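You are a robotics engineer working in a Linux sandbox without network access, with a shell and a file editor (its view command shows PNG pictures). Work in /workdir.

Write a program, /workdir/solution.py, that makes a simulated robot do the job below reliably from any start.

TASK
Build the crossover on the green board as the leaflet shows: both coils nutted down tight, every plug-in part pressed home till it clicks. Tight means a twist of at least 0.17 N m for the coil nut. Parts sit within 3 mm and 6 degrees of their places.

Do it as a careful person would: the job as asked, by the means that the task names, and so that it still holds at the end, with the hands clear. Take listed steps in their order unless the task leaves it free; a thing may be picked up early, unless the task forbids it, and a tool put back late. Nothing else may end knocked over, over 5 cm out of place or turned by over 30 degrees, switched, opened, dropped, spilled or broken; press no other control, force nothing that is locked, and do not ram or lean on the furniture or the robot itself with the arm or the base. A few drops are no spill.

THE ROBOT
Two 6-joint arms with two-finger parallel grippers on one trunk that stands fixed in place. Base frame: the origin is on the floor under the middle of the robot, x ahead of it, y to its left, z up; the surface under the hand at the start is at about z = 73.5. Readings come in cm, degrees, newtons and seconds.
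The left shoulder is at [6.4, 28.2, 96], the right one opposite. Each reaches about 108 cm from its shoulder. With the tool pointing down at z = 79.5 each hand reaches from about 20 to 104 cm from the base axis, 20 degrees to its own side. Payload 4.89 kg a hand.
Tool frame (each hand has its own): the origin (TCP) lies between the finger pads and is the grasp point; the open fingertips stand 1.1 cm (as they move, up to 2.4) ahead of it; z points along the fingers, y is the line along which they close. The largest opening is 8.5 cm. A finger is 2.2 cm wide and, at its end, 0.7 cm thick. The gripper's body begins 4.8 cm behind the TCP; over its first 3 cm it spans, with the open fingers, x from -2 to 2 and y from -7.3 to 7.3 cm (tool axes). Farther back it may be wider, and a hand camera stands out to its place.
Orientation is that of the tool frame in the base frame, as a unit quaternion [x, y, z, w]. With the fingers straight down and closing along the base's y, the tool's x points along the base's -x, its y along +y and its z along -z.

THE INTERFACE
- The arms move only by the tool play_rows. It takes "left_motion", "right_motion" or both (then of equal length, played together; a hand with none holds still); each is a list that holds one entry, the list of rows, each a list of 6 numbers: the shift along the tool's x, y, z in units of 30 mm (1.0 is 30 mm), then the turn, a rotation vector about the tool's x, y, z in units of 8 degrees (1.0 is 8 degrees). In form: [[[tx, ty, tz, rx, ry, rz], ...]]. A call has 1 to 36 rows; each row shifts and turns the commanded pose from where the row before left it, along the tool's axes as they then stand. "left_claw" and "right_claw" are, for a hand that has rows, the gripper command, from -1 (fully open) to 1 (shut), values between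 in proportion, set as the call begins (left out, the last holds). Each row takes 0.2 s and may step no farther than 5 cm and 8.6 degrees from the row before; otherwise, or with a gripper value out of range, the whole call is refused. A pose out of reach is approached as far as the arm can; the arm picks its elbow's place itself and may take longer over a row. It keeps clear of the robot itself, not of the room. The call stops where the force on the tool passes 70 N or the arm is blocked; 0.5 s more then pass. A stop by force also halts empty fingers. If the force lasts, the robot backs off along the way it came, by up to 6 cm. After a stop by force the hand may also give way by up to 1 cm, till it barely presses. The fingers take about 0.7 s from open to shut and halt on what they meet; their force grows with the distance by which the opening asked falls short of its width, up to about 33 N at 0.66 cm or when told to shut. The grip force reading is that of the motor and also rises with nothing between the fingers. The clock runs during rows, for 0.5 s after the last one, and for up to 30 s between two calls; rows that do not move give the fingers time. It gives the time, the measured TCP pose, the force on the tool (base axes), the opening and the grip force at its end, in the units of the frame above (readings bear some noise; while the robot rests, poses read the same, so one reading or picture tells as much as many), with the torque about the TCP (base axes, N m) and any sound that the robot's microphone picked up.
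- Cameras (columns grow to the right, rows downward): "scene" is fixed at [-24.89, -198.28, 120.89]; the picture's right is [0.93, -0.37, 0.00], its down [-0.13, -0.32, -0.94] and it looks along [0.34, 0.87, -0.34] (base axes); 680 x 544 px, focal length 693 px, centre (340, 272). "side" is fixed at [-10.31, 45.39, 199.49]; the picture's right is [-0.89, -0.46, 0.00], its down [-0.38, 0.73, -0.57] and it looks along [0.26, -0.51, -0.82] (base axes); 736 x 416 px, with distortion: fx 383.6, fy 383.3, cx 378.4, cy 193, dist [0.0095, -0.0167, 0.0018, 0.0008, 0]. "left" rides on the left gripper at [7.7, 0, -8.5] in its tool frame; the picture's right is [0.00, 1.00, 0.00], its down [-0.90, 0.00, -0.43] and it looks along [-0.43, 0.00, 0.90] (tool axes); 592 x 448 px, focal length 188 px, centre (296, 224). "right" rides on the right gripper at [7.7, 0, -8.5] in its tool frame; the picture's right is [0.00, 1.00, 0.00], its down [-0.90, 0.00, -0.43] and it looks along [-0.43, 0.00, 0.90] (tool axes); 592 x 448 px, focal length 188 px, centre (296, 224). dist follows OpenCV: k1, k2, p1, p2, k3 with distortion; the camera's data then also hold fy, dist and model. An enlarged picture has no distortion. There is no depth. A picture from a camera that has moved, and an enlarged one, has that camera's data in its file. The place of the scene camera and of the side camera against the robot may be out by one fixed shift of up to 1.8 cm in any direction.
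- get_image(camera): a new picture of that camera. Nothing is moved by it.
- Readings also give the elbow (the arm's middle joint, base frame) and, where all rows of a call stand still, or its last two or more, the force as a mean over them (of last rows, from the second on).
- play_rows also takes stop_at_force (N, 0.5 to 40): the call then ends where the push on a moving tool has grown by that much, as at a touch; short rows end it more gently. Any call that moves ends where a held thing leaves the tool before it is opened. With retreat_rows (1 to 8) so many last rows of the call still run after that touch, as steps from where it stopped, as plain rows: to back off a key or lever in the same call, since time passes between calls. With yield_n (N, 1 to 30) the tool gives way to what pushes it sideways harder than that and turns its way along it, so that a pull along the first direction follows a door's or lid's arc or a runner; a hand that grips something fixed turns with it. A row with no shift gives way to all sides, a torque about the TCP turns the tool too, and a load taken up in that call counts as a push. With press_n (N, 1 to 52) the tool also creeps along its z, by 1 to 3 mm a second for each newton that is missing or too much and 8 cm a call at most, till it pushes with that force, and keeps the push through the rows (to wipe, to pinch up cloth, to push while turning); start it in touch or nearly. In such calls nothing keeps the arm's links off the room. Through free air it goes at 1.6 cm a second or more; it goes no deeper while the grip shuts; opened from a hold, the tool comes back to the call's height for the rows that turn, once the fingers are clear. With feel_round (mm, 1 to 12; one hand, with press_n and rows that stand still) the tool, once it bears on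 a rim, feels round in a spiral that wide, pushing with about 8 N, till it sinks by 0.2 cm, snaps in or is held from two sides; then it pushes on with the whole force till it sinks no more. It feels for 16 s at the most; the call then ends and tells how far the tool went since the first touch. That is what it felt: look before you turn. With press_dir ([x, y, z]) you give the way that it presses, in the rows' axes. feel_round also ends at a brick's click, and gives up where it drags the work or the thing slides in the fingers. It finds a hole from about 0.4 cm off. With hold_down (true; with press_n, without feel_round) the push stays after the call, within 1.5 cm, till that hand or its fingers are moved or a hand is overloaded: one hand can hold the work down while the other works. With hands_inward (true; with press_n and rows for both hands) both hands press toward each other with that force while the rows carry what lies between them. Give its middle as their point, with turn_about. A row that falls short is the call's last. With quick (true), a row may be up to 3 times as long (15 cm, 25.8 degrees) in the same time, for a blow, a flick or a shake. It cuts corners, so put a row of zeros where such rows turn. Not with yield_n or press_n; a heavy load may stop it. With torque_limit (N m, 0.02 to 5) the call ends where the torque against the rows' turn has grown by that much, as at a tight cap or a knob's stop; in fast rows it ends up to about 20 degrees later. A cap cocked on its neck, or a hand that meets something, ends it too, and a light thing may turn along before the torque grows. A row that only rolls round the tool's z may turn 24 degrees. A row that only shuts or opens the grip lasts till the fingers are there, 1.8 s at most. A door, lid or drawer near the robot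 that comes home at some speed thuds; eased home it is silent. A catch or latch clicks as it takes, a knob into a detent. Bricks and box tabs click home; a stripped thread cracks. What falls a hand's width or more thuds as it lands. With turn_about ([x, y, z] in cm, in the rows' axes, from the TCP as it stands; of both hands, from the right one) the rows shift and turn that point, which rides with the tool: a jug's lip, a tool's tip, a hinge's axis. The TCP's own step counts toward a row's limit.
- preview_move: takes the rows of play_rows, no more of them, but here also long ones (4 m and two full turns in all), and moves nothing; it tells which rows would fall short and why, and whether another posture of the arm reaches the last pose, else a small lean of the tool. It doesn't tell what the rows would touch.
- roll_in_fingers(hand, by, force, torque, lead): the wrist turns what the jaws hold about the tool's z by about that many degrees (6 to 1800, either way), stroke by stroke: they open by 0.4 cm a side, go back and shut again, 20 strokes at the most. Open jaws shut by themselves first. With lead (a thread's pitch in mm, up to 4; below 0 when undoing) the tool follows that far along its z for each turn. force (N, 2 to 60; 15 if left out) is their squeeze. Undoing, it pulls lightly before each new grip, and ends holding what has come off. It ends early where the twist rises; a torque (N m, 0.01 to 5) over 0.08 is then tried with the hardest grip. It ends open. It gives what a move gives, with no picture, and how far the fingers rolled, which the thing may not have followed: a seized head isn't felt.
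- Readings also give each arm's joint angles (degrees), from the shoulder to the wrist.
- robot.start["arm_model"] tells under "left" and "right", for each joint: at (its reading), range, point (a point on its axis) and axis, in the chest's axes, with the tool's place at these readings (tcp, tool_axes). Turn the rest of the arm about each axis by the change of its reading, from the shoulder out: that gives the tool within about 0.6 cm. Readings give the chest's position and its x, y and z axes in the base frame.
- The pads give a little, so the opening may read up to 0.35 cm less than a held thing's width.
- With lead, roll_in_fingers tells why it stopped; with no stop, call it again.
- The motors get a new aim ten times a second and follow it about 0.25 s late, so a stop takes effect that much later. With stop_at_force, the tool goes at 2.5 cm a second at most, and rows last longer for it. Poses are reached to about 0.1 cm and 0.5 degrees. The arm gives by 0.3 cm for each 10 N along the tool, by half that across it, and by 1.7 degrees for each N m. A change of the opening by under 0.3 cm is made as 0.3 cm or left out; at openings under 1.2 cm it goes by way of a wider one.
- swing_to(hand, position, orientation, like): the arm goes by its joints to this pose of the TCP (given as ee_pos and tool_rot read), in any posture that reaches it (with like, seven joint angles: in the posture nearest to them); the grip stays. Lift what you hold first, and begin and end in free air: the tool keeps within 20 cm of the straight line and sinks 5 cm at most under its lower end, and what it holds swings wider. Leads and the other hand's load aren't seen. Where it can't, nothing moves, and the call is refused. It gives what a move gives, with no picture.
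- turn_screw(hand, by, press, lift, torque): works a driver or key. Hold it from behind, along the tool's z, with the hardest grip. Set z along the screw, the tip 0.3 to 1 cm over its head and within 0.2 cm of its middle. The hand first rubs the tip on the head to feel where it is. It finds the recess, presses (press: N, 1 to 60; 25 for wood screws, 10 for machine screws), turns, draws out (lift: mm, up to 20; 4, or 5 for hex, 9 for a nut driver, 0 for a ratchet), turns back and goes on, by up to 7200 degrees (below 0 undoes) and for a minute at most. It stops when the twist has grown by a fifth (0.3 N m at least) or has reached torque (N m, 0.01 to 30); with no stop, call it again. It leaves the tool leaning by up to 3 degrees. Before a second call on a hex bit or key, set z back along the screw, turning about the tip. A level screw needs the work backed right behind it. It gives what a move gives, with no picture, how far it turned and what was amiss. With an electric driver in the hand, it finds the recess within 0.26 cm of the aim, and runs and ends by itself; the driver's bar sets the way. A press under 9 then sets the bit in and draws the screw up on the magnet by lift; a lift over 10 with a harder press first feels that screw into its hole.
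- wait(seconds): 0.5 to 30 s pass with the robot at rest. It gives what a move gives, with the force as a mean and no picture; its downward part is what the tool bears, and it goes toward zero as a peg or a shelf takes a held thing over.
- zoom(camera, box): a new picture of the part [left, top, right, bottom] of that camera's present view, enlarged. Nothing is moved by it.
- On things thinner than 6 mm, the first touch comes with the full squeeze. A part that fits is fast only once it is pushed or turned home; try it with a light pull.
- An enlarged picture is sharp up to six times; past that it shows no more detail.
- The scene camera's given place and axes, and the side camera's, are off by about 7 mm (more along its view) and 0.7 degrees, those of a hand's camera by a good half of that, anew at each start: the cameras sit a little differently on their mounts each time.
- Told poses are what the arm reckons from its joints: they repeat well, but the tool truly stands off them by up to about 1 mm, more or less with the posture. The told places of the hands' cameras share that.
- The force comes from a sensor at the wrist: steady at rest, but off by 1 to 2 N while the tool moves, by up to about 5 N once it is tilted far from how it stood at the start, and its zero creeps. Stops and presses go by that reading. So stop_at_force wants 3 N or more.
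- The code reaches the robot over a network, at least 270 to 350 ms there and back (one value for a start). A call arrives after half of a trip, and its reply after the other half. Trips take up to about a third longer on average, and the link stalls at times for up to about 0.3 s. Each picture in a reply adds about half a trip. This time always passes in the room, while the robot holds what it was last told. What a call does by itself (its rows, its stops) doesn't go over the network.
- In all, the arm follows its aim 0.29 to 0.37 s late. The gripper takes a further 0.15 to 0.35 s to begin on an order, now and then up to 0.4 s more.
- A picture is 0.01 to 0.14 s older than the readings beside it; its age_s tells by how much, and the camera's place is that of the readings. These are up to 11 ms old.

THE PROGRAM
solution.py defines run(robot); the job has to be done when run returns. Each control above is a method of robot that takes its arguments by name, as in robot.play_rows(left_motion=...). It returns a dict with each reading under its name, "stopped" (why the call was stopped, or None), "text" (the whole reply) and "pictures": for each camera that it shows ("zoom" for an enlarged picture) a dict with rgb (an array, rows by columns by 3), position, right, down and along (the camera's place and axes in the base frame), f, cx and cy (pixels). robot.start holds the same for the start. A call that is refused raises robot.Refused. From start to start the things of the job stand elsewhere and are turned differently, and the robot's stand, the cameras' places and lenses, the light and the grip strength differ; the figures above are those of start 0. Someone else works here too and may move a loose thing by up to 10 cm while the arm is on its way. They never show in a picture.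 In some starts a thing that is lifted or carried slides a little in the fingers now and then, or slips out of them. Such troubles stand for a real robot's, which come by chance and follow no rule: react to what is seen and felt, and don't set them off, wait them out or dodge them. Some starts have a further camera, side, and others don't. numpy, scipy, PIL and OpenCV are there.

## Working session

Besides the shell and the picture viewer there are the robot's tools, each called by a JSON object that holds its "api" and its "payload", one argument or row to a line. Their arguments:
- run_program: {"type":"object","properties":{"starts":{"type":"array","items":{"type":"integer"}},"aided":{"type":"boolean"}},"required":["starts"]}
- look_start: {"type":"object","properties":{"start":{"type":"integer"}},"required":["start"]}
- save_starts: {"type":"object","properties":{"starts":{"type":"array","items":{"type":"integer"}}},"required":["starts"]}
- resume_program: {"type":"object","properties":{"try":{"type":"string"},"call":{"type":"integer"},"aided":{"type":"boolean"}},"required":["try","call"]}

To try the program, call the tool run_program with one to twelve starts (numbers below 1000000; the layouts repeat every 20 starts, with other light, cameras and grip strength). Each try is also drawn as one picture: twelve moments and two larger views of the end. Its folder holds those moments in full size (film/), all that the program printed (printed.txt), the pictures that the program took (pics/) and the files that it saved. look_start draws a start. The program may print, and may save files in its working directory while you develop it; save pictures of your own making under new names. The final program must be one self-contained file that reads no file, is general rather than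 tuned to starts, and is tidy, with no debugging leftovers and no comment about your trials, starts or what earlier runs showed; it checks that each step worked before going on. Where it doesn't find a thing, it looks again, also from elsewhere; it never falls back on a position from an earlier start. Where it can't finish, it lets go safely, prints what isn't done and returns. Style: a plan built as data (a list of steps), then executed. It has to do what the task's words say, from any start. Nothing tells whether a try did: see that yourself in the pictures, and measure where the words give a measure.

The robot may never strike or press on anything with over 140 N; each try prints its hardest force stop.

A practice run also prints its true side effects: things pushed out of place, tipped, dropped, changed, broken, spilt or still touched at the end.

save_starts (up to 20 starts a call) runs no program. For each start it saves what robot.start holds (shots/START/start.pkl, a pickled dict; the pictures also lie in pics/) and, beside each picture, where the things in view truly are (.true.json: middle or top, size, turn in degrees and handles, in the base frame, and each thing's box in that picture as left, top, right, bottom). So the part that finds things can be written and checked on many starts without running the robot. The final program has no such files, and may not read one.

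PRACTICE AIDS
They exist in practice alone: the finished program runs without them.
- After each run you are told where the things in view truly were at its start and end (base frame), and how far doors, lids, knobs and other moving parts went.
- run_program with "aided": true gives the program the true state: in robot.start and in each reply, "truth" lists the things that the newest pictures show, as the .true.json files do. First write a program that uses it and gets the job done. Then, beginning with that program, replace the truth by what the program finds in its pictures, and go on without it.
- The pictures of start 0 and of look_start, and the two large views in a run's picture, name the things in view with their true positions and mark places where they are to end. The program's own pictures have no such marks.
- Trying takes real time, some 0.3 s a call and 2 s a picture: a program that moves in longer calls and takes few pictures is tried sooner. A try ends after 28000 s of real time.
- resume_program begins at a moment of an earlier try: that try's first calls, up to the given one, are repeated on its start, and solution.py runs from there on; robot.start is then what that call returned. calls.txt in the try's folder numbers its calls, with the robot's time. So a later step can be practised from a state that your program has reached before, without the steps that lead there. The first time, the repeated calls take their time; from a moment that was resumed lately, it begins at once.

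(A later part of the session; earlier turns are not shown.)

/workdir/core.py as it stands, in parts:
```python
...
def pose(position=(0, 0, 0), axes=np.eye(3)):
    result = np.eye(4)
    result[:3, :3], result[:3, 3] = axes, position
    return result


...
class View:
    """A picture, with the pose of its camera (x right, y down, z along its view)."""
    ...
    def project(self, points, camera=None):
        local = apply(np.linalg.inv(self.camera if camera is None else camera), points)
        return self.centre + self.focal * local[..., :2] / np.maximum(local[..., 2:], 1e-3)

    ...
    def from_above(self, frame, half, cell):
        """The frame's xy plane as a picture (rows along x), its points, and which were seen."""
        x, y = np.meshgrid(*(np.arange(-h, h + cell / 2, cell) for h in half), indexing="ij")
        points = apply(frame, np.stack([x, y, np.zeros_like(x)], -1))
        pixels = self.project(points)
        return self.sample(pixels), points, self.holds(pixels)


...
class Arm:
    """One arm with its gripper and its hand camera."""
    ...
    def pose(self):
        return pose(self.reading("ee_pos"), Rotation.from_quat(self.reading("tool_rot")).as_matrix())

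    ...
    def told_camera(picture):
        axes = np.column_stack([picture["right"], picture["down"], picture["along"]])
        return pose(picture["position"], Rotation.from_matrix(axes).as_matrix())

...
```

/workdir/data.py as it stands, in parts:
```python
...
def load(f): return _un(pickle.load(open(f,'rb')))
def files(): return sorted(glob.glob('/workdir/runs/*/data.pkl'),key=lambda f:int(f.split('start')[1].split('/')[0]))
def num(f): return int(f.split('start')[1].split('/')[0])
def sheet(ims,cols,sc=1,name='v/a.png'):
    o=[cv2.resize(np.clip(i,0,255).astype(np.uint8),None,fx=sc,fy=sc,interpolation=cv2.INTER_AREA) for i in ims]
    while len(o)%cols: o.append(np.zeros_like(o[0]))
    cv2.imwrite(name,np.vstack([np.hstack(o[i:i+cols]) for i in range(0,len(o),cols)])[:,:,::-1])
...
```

View /workdir/start0/pics/000_side.png

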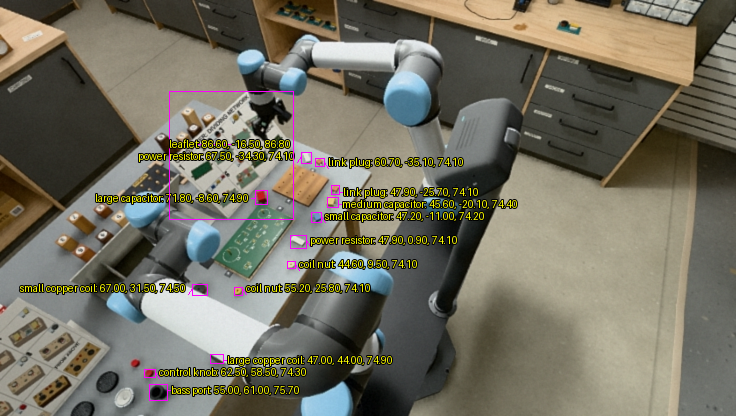

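```bash
cd /workdir && cat e2.py e3.py e4.py; cat runs/006_start0/printed.txt | cut -c1-420 | head -30
```

```text
import pickle
def run(robot):
    b=Bot(robot)
    data=[]
    B=np.array([63,7.5,75.3])
    b.go('right',[55,-35,100])
    for yaw,tilt,h in [(0,0,22),(0,25,24),(0,-15,22),(70,0,22),(70,20,24),(-70,0,22),(-70,20,24),(0,0,30),(30,10,18)]:
        T=R.from_euler('z',yaw,degrees=True)*R.from_euler('y',tilt,degrees=True)*DOWN
        look=T.apply([-0.15,0,1]); look/=np.linalg.norm(look)
        cam=B-look*h
        r=b.go('left',cam-T.apply([7.7,0,-8.5]),T,claw=-1); b.show('left')
        z=b.zoom_at('left',B,h/24*2.2)
        data.append((r,z['pictures']['zoom']))
    pickle.dump(data,open('board_views.pkl','wb'))
    b.go('left',[50,25,95],DOWN)
    # pick the medium capacitor
    pins=np.array([np.cos(np.radians(197)),np.sin(np.radians(197)),0])
    c=np.array([45.6,-20.1,74.4]); bottom=c+pins*(3.7/2-1.2)
    T=yawed(17)
    p=bottom+pins*0.1; p[2]=73.5+0.25+tip(3.6)
    b.go('right',p+[0,0,6],T,claw=1-2*5/8.5); b.go('right',p,T,step=1.5); b.show('right')
    b.grip('right',0); b.show('right')
    b.zoom_at('right',c,3)
    b.go('right',p+[0,0,10],T); b.show('right')
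    H=np.array([48,-5,88.]) # bottom centre of the body
    s=np.sqrt(.5)
    TR=frame([0,-s,-s],[0,s,-s]); TL=frame([-1,0,0],[0,-s,-s])
    b.go('right',H+TR.apply([0.1,0,-(76.04-74.4)]),TR); b.show('right')
    pl=H-TL.apply([0,0,1.2+2.4])
    b.go('left',pl-TL.apply([0,0,6]),TL,claw=1-2*3/8.5); b.show('left')
    b.zoom_at('left',H,3)
    b.go('left',pl,TL,step=1,stop_at_force=5); b.show('left'); b.show('right')
    b.zoom_at('left',H,3); b.zoom_at('right',H,3)
    b.grip('left',0); b.show('left'); b.show('right')
    b.grip('right',5.5); b.show('left'); b.show('right')
    b.go('right',b.pose('right')[0]-TR.apply([0,0,5])); b.show('right')
    b.zoom_at('left',H,3); z=b.zoom_at('right',H,4)
    print(truth(z,'medium'))
    robot.zoom(camera='scene',box=[250,100,400,220])
    robot.zoom(camera='side',box=[230,150,400,260])
def run(robot):
    b=Bot(robot)
    robot.start.setdefault('pictures',{}).setdefault('left',{'f':188.1})
    b.go('right',[50,-30,98],DOWN)
    T=yawed(90)
    S=np.array([66.65,3.17,75.0+3.6])
    b.go('left',S+[0,0,6],T); b.show('left')
    b.go('left',S+[0,0,1.8],T); b.show('left')
    b.zoom_at('left',S-[0,0,2.5],3.5)
    for d in [(0,0),(.15,0),(.25,0),(-.15,0),(-.25,0),(0,.15),(0,.25),(0,-.15),(0,-.25)]:
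        b.go('left',S+[d[0],d[1],1.6],T);b.go('left',S+[d[0],d[1],1.6],T)
        b.go('left',S+[d[0],d[1],0.5],T,step=0.15,stop_at_force=5,still=2); print(d,np.round(b.pose('left')[0]-S,2),b.last['left_wrist_force'],b.last['stopped'])
        b.go('left',b.pose('left')[0]*[1,1,0]+[0,0,S[2]+1.6],T)
    b.go('left',S+[0,0,1.6],T)
    b.go('left',S+[0,0,.5],T,step=.15,stop_at_force=5);b.show('left')
    for n in (6,10,15,20,25,30):
        r=b.note(robot.play_rows(left_motion=[[[0.]*6]*6],press_n=n)); b.show('left',n)
        if 'click' in r['text']: break
    z=b.zoom_at('left',S-[0,0,2.5],3.5); print(truth(z,'medium'))
    b.grip('left',3)
    b.go('left',S+[0,0,8],T)
    z=b.zoom_at('left',S-[0,0,2.5],3.5); print(truth(z,'medium'))
def run(robot):
    b=Bot(robot)
    T=DOWN
    b.go('right',[50,-30,100])
    L1=np.array([65.68,16.28,0])
    p=np.array([47,44,73.5+.4+tip(5.4)])
    b.go('left',p+[4,0,7],T); b.zoom_at('left',[47,44,75],4)
    b.go('left',p+[0,0,5],T,claw=1-2*7.5/8.5); b.go('left',p,T,step=1.5); b.grip('left',0); b.show('left')
    b.go('left',p+[0,0,9],T)
    q=L1+[0,0,p[2]+1.55]
    b.go('left',q+[0,0,7],T); z=b.zoom_at('left',q+[0,0,5],2.5); print(truth(z,'large cop'))
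    for d in (.35,.2):
        b.go('left',q+[d,0,5],T)
        b.go('left',q+[d,0,3],T,step=.15,stop_at_force=4); b.show('left',d)
        b.go('left',b.pose('left')[0]*[1,1,0]+[0,0,q[2]+5],T)
    b.go('left',q+[0,0,5],T)
    b.go('left',q+[0,0,-.5],T,step=.3,stop_at_force=6); b.show('left')
    b.grip('left',7.5); b.go('left',q+[0,0,8],T); z=b.zoom_at('left',q,3); print(truth(z,'large cop'))
    p=np.array([55.2,25.8,73.5+.25+tip(2.5)])
    b.go('left',p+[0,0,9],T,claw=1-2*4.5/8.5);b.go('left',p+[0,0,3],T); b.go('left',p,T,step=1.5); b.grip('left',0); b.show('left')
    b.go('left',p+[0,0,9],T)
    q=L1+[0,0,p[2]+1.55+2.8]
    b.go('left',q+[0,0,3],T); z=b.zoom_at('left',q+[0,0,1],4); print(truth(z,'nut'))
    b.go('left',q+[0,0,-.3],T,step=.15,stop_at_force=4); b.show('left'); print(b.pose('left')[0]-q)
    z=b.zoom_at('left',q+[0,0,-1],4); print(truth(z,'nut'))
    for i in range(4):
        r=b.note(robot.roll_in_fingers(hand='left',by=720,force=20,torque=.25,lead=1.0)); b.show('left'); print(b.pose('left')[0]-q, r['time_s'])
        z=b.zoom_at('left',q+[0,0,-1],4); print(truth(z,'nut'))
 left [47.05, 44.0, 75.85] [0.003, 1.0, 0.0, -0.002] F [0.2, 0.5, 0.3] T [-0.05, 0.0, 0.0] w 5.4 32.0 None | ["left joints allow a turn about the tool's z of: [150.0, -190.0]"]
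[{'name': 'large copper coil', 'centre': [65.6, 16.3, 83.5], 'size': [5.4, 5.4, 2.8], 'yaw': 177.0, 'tilt': 0, 'foot_top_z': [82.1, 85.0]}]
0.35 left [66.13, 16.34, 81.03] [0.003, 1.0, 0.0, 0.0] F [-0.1, 0.1, -2.0] T [0.01, -0.02, 0.0] w 5.4 33.0 stopped in row 13 (left hand): the force on the tool changed by as much as was asked; the commanded pose now lies on the row's line, as far along as the tool got | ["left joints allow a turn about the tool's z of: [180.0, -160.0]", "stopped in row 13 (left hand): the force on the tool changed by as much as was a
0.2 left [65.89, 16.3, 80.96] [-0.001, 1.0, 0.0, 0.0] F [-0.2, 0.0, -1.9] T [0.01, -0.05, -0.01] w 5.4 32.4 stopped in row 13 (left hand): the force on the tool changed by as much as was asked; the commanded pose now lies on the row's line, as far along as the tool got | ["left joints allow a turn about the tool's z of: [180.0, -160.0]", "stopped in row 13 (left hand): the force on the tool changed by as much as was 
 left [65.7, 16.28, 77.44] [-0.001, 1.0, 0.002, -0.002] F [1.0, -0.5, -1.8] T [0.05, -0.09, 0.02] w 5.4 32.8 stopped in row 19 (left hand): the force on the tool changed by as much as was asked; the commanded pose now lies on the row's line, as far along as the tool got | ["left joints allow a turn about the tool's z of: [180.0, -160.0]", "stopped in row 19 (left hand): the force on the tool changed by as much as was
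[{'name': 'large copper coil', 'centre': [65.6, 16.3, 76.5], 'size': [5.4, 5.4, 2.8], 'yaw': 177.0, 'tilt': 0, 'foot_top_z': [75.1, 77.9]}]
 left [55.21, 25.8, 76.12] [0.002, 1.0, -0.002, -0.002] F [0.2, -0.2, 0.4] T [0.02, 0.02, -0.01] w 2.33 32.1 None | ["left joints allow a turn about the tool's z of: [170.0, -170.0]"]
[{'name': 'coil nut', 'centre': [44.6, 9.5, 74.1], 'size': [2.5, 2.5, 1.3], 'yaw': -161.0, 'tilt': 0, 'foot_top_z': [73.5, 74.8]}, {'name': 'coil nut', 'centre': [65.7, 16.2, 81.4], 'size': [2.5, 2.5, 1.3], 'yaw': -22.0, 'tilt': 1, 'foot_top_z': [80.8, 82.1]}]
 left [65.69, 16.29, 81.15] [0.002, 1.0, -0.001, 0.001] F [0.7, 0.2, 0.3] T [-0.1, 0.06, -0.01] w 2.33 33.1 stopped in row 17 (left hand): the force on the tool changed by as much as was asked; the commanded pose now lies on the row's line, as far along as the tool got | ["left joints allow a turn about the tool's z of: [180.0, -160.0]", "stopped in row 17 (left hand): the force on the tool changed by as much as was 
[0.01       0.01       0.66803165]
[{'name': 'coil nut', 'centre': [44.6, 9.5, 74.1], 'size': [2.5, 2.5, 1.3], 'yaw': -161.0, 'tilt': 0, 'foot_top_z': [73.5, 74.8]}, {'name': 'coil nut', 'centre': [65.7, 16.3, 79.1], 'size': [2.5, 2.5, 1.3], 'yaw': -22.0, 'tilt': 0, 'foot_top_z': [78.5, 79.8]}]
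 left [65.66, 16.27, 81.01] [-0.003, 1.0, 0.006, 0.001] F [-0.1, 0.2, 0.0] T [-0.01, -0.02, -0.02] w 3.53 0.1 None | ['fingers rolled: 720.0', 'strokes: 6']
[-0.02       -0.01        0.52803165] 104.6
[{'name': 'coil nut', 'centre': [44.6, 9.5, 74.1], 'size': [2.5, 2.5, 1.3], 'yaw': -161.0, 'tilt': 0, 'foot_top_z': [73.5, 74.8]}, {'name': 'coil nut', 'centre': [65.7, 16.3, 78.9], 'size': [2.5, 2.5, 1.3], 'yaw': -22.0, 'tilt': 0, 'foot_top_z': [78.3, 79.6]}]
 left [65.61, 16.25, 80.95] [-0.003, 1.0, 0.01, 0.001] F [-0.3, -0.1, -0.4] T [0.03, -0.05, -0.02] w 3.53 0.1 None | ['fingers rolled: 720.0', 'strokes: 6']
[-0.07       -0.03        0.46803165] 156.8
[{'name': 'coil nut', 'centre': [44.6, 9.5, 74.1], 'size': [2.5, 2.5, 1.3], 'yaw': -161.0, 'tilt': 0, 'foot_top_z': [73.5, 74.8]}, {'name': 'coil nut', 'centre': [65.7, 16.3, 78.7], 'size': [2.5, 2.5, 1.3], 'yaw': -22.0, 'tilt': 0, 'foot_top_z': [78.1, 79.4]}]
 left [65.64, 16.25, 80.86] [-0.006, 1.0, 0.016, 0.0] F [-0.9, 0.0, -0.5] T [0.01, -0.13, -0.02] w 3.53 0.1 None | ['fingers rolled: 720.0', 'strokes: 6']
[-0.04       -0.03        0.37803165] 209.5
[{'name': 'coil nut', 'centre': [44.6, 9.5, 74.1], 'size': [2.5, 2.5, 1.3], 'yaw': -161.0, 'tilt': 0, 'foot_top_z': [73.5, 74.8]}, {'name': 'coil nut', 'centre': [65.7, 16.3, 78.5], 'size': [2.5, 2.5, 1.3], 'yaw': -22.0, 'tilt': 0, 'foot_top_z': [77.9, 79.2]}]
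 left [65.66, 16.24, 80.86] [0.175, 0.984, 0.014, -0.005] F [-1.0, 0.3, -0.4] T [-0.02, -0.15, -0.02] w 3.53 0.1 the twist at the wrist rose to the torque asked for | ['fingers rolled: 9.0', 'strokes: 2', 'stopped: the twist at the wrist rose to the torque asked for']
[-0.02       -0.04        0.37803165] 223.2
[{'name': 'coil nut', 'centre': [44.6, 9.5, 74.1], 'size': [2.5, 2.5, 1.3], 'yaw': -161.0, 'tilt': 0, 'foot_top_z': [73.5, 74.8]}, {'name': 'coil nut', 'centre': [65.7, 16.3, 78.5], 'size': [2.5, 2.5, 1.3], 'yaw': -44.0, 'tilt': 0, 'foot_top_z': [77.9, 79.2]}]
```

```bash
cd /workdir && cat > t7.py <<'E'
from data import *
f=[x for x in files() if num(x)==2][0]; d=load(f)
sheet([v.rgb for s,v in d['survey']],2,1)
E
python3 t7.py; cat runs/004_start0/printed.txt | cut -c1-400 | head -40; cat runs/004_start0/calls.txt | head -40 | cut -c1-200
```

```text
 left [67.35, 7.46, 88.54] [-0.001, 1.0, 0.002, -0.001] F [-0.2, 0.1, -0.1] T [-0.03, -0.03, -0.01] w 8.52 0.1 None | ["left joints allow a turn about the tool's z of: [190.0, -150.0]"]
 left [73.18, 7.53, 87.4] [0.001, 0.976, -0.002, -0.216] F [-1.3, -0.5, 0.2] T [0.06, -0.18, -0.06] w 8.52 0.1 None | ["left joints allow a turn about the tool's z of: [180.0, -160.0]"]
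 left [63.9, 7.48, 89.26] [0.001, 0.991, 0.0, 0.132] F [0.6, 0.3, -0.3] T [-0.03, 0.08, -0.02] w 8.52 0.1 None | ["left joints allow a turn about the tool's z of: [190.0, -150.0]"]
 left [64.51, 11.67, 88.53] [-0.574, 0.819, 0.0, 0.0] F [0.1, 0.0, 0.4] T [0.0, -0.01, -0.02] w 8.52 0.1 None | ["left joints allow a turn about the tool's z of: [260.0, -90.0]"]
 left [66.16, 16.06, 88.21] [-0.564, 0.807, -0.099, -0.142] F [-0.2, -0.1, -0.1] T [0.04, -0.01, -0.03] w 8.52 0.1 None | ["left joints allow a turn about the tool's z of: [240.0, -100.0]"]
 left [64.49, 3.34, 88.48] [0.571, 0.821, -0.001, -0.001] F [-0.1, 0.5, 0.1] T [-0.06, -0.01, -0.01] w 8.52 0.1 None | ["left joints allow a turn about the tool's z of: [120.0, -220.0]"]
 left [66.11, -1.1, 88.28] [0.565, 0.807, 0.1, -0.142] F [-0.3, 0.2, -0.4] T [0.0, -0.04, -0.01] w 8.52 0.0 None | ["left joints allow a turn about the tool's z of: [130.0, -210.0]"]
 left [66.29, 7.57, 96.4] [0.003, 1.0, 0.0, -0.001] F [0.0, 0.3, 0.0] T [-0.03, -0.02, -0.01] w 8.52 0.0 None | ["left joints allow a turn about the tool's z of: [190.0, -150.0]"]
 left [68.7, 10.79, 83.67] [-0.259, 0.962, -0.024, -0.086] F [-0.2, -0.1, 0.3] T [0.03, -0.06, -0.01] w 8.52 0.0 None | ["left joints allow a turn about the tool's z of: [210.0, -130.0]"]
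 right [44.92, -20.32, 76.06] [-0.147, 0.989, 0.002, -0.001] F [0.4, 0.1, 0.2] T [-0.02, 0.03, 0.01] w 4.99 0.1 None | ["right joints allow a turn about the tool's z of: [180.0, -170.0]"]
 right [44.92, -20.32, 76.08] [-0.147, 0.989, 0.002, -0.001] F [0.4, 0.0, -0.1] T [-0.01, 0.04, 0.02] w 3.6 32.6 None | ["right joints allow a turn about the tool's z of: [180.0, -170.0]"]
 right [44.8, -20.33, 85.95] [-0.147, 0.989, -0.001, 0.003] F [0.3, 0.2, -0.9] T [-0.03, 0.05, -0.03] w 3.6 32.5 None | ["right joints allow a turn about the tool's z of: [180.0, -170.0]"]
 right [48.03, -6.22, 89.08] [0.654, -0.652, -0.271, -0.271] F [-0.3, 2.0, 0.8] T [-0.31, -0.01, -0.02] w 3.6 32.3 None | ["right joints allow a turn about the tool's z of: [250.0, -90.0]"]
 left [47.91, 1.82, 94.95] [-0.002, 0.925, -0.38, 0.0] F [0.0, -0.6, 0.8] T [0.18, 0.04, -0.03] w 2.95 0.0 None | ["left joints allow a turn about the tool's z of: [190.0, -150.0]"]
 left [48.02, -2.54, 90.48] [0.002, 0.923, -0.385, 0.0] F [-0.2, -0.7, 0.1] T [0.15, 0.02, -0.01] w 2.95 0.0 None | ["left joints allow a turn about the tool's z of: [200.0, -150.0]"]
 right [48.01, -6.22, 89.08] [0.654, -0.652, -0.271, -0.271] F [-0.6, 1.8, 0.6] T [-0.26, -0.05, -0.06] w 3.6 32.4 None | ["left joints allow a turn about the tool's z of: [200.0, -150.0]"]
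 left [48.02, -2.51, 90.46] [0.002, 0.923, -0.384, -0.001] F [0.1, 0.7, 0.2] T [0.1, 0.08, 0.04] w 1.8 32.6 None | ["left joints allow a turn about the tool's z of: [200.0, -150.0]"]
 right [48.01, -6.26, 89.13] [0.654, -0.652, -0.271, -0.271] F [-0.3, 0.7, 2.0] T [-0.21, -0.06, -0.05] w 3.6 33.3 None | ["left joints allow a turn about the tool's z of: [200.0, -150.0]"]
 left [48.01, -2.54, 90.48] [0.002, 0.923, -0.385, -0.001] F [0.0, -0.5, 0.4] T [0.16, 0.05, -0.03] w 1.8 33.2 None | ["right joints allow a turn about the tool's z of: [250.0, -90.0]"]
 right [48.05, -6.17, 89.12] [0.654, -0.652, -0.271, -0.271] F [0.0, 2.5, 1.2] T [-0.36, 0.01, 0.01] w 5.47 0.0 None | ["right joints allow a turn about the tool's z of: [250.0, -90.0]"]
 right [48.01, -9.66, 92.66] [0.654, -0.652, -0.271, -0.272] F [0.3, 2.6, 0.9] T [-0.35, 0.04, 0.03] w 5.47 0.0 None | ["right joints allow a turn about the tool's z of: [260.0, -80.0]"]
[{'name': 'medium capacitor', 'centre': [48.0, -4.6, 88.5], 'size': [3.6, 1.8, 3.7], 'yaw': -180.0, 'tilt': 45, 'foot_top_z': [86.5, 90.4]}]
1 1.9 s play_rows
2 4.5 s play_rows
3 4.9 s zoom
4 6.9 s play_rows
5 7.3 s zoom
6 9.5 s play_rows
7 9.9 s zoom
8 12.9 s play_rows
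9 13.3 s zoom
10 15.1 s play_rows
11 15.4 s zoom
12 20.2 s play_rows
13 20.6 s zoom
14 22.4 s play_rows
15 22.8 s zoom
16 26.0 s play_rows
17 26.4 s zoom
18 28.4 s play_rows
19 28.8 s zoom
20 31.4 s play_rows
21 33.9 s play_rows
22 35.9 s play_rows
23 38.3 s play_rows
24 38.7 s zoom
25 40.5 s play_rows
26 43.8 s play_rows
27 46.0 s play_rows
28 46.4 s zoom
29 50.0 s play_rows
30 50.4 s zoom
31 50.9 s zoom
32 52.8 s play_rows
33 54.4 s play_rows
34 55.8 s play_rows
35 56.2 s zoom
36 56.8 s zoom
37 57.5 s zoom
38 58.0 s zoom
```

View /workdir/v/a.png

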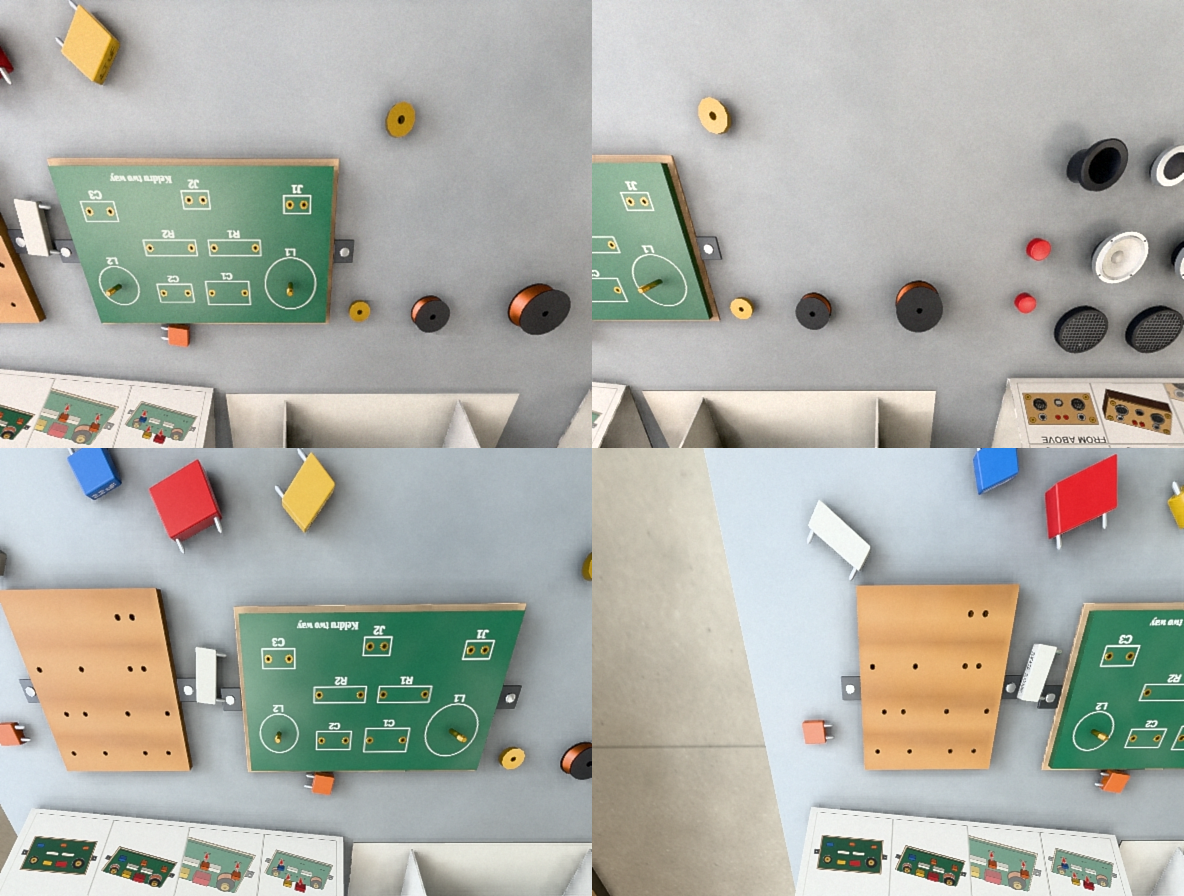

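```bash
cd /workdir && cat > t7.py <<'E'
from data import *
import json
BC={0:(62.5,7),1:(52.5,-3),2:(52.5,2),3:(62.5,2),4:(67.5,7),5:(67.5,-3),6:(52.5,-8),7:(67.5,12),8:(72.5,2),9:(57.5,7),10:(67.5,2),11:(72.5,12),12:(72.5,2),13:(62.5,2),14:(72.5,12),15:(67.5,-3),16:(67.5,-3),17:(67.5,2),18:(72.5,7),19:(62.5,-8)}
import glob
for s in range(20):
    L={}
    for f in glob.glob(f'shots/{s}/pics/*.true.json'):
        for t in json.load(open(f))['things']: L[(t['name'],tuple(t['centre']))]=t
    for t in L.values():
        if t['name']=='leaflet': print(s,np.round(np.array(t['centre'][:2])-BC[s],1),t['size'],t['yaw'])
    if s==0: print(sorted({k[0] for k in L}))
ims=[]
for f in files()[:6]:
    d=load(f); B=d['board']['right']
    v=d['wide']
    im,_,seen=v.from_above(pose(B[:3,3]+[5,0,-1.6]),(30,60),.2); ims.append((im*seen[...,None])[::-1,::-1])
sheet(ims,2,1)
E
python3 t7.py
```

```text
0 [ 24.1 -23.5] [42.0, 19.3, 26.5] -91.0
['bass port', 'coil nut', 'control knob', 'large capacitor', 'large copper coil', 'leaflet', 'link plug', 'medium capacitor', 'power resistor', 'small capacitor', 'small copper coil']
1 [ 25.2 -23.9] [42.0, 19.3, 26.5] -86.0
2 [ 25.1 -23.5] [42.0, 19.3, 26.5] -96.0
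6 [ 29.3 -23.2] [42.0, 19.3, 26.5] -93.0
8 [ 26.4 -23.7] [42.0, 19.3, 26.5] -84.0
9 [ 27.5 -22.7] [42.0, 19.3, 26.5] -89.0
10 [ 24.7 -23.8] [42.0, 19.3, 26.5] -87.0
11 [ 23.7 -24.6] [42.0, 19.3, 26.5] -93.0
12 [ 24.7 -24.1] [42.0, 19.3, 26.5] -91.0
13 [ 23.4 -24. ] [42.0, 19.3, 26.5] -90.0
15 [ 28.6 -24. ] [42.0, 19.3, 26.5] -86.0
19 [ 27.2 -24.1] [42.0, 19.3, 26.5] -84.0
```

View /workdir/v/a.png

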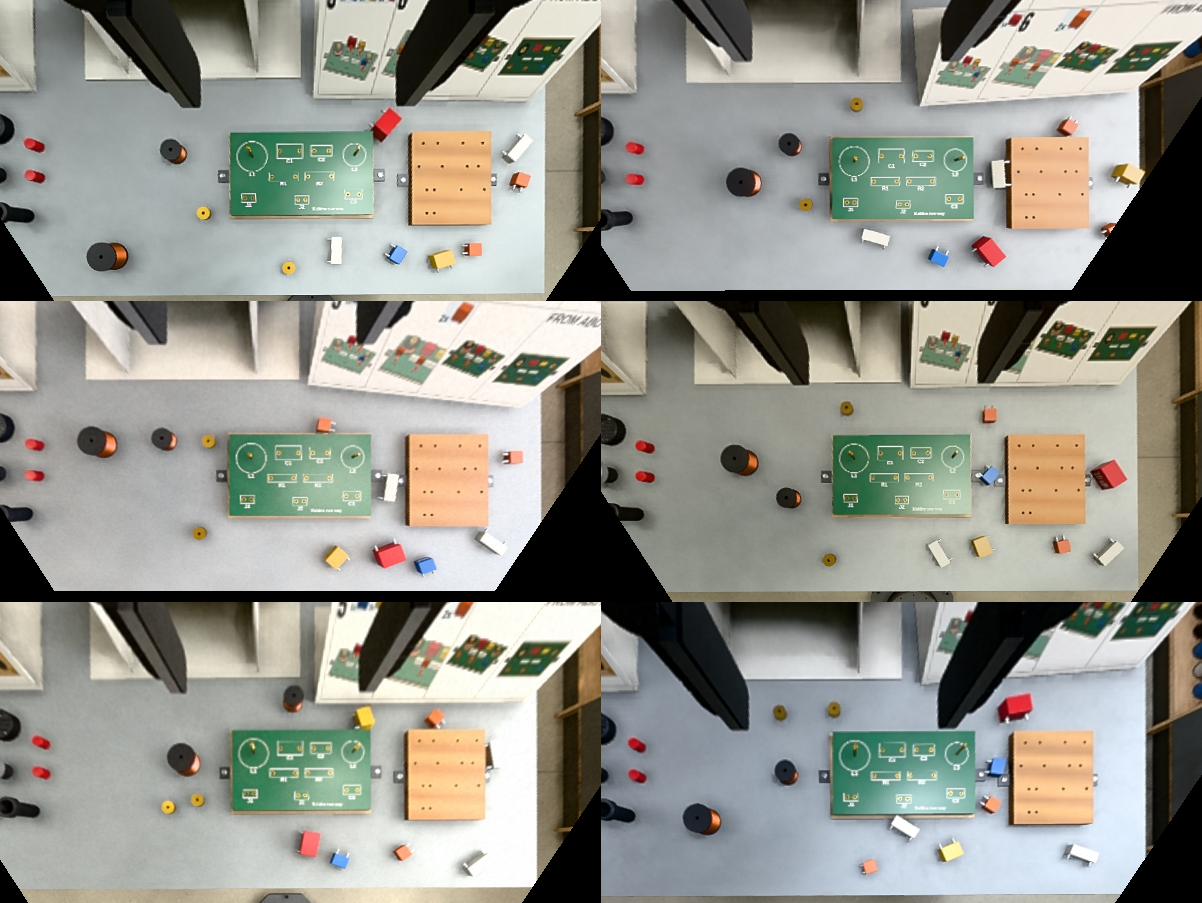

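View /workdir/start0/pics/000_scene.png

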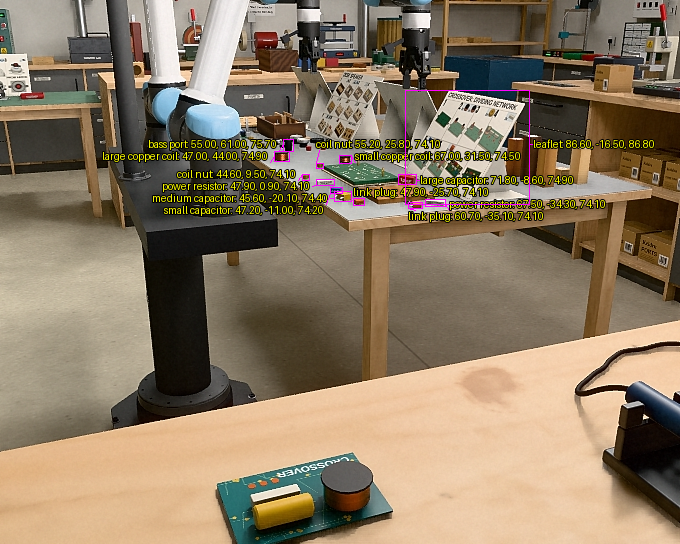

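```bash
cd /workdir && cat > t7.py <<'E'
from data import *
f=[x for x in files() if num(x)==0][0]; d=load(f); B=d['board']['right']
st=pickle.load(open('shots/0/start.pkl','rb'))
ims=[]
def edge(v,im):
    for x,c in ((19.2,(255,0,0)),(23,(0,0,255))):
        P=np.array([[B[0,3]+x,B[1,3]+y,100] for y in np.linspace(3,43,21)]+[[B[0,3]+x,B[1,3]+y,73.5] for y in np.linspace(3,43,21)])
        for p in v.project(P): cv2.circle(im,tuple(int(a) for a in p),1,c,-1)
    return im
for n in ('left','right','side','scene'):
    p=st['pictures'][n]; v=View(p,Arm.told_camera(p)); im=edge(v,v.rgb.copy())
    if n=='scene': im=cv2.resize(im[40:190,300:498],(592,448))
    if n=='side': im=cv2.resize(im[130:416,0:378],(592,448))
    ims.append(im)
sheet(ims,2,1)
E
python3 t7.py
```

```text
(no output)
```

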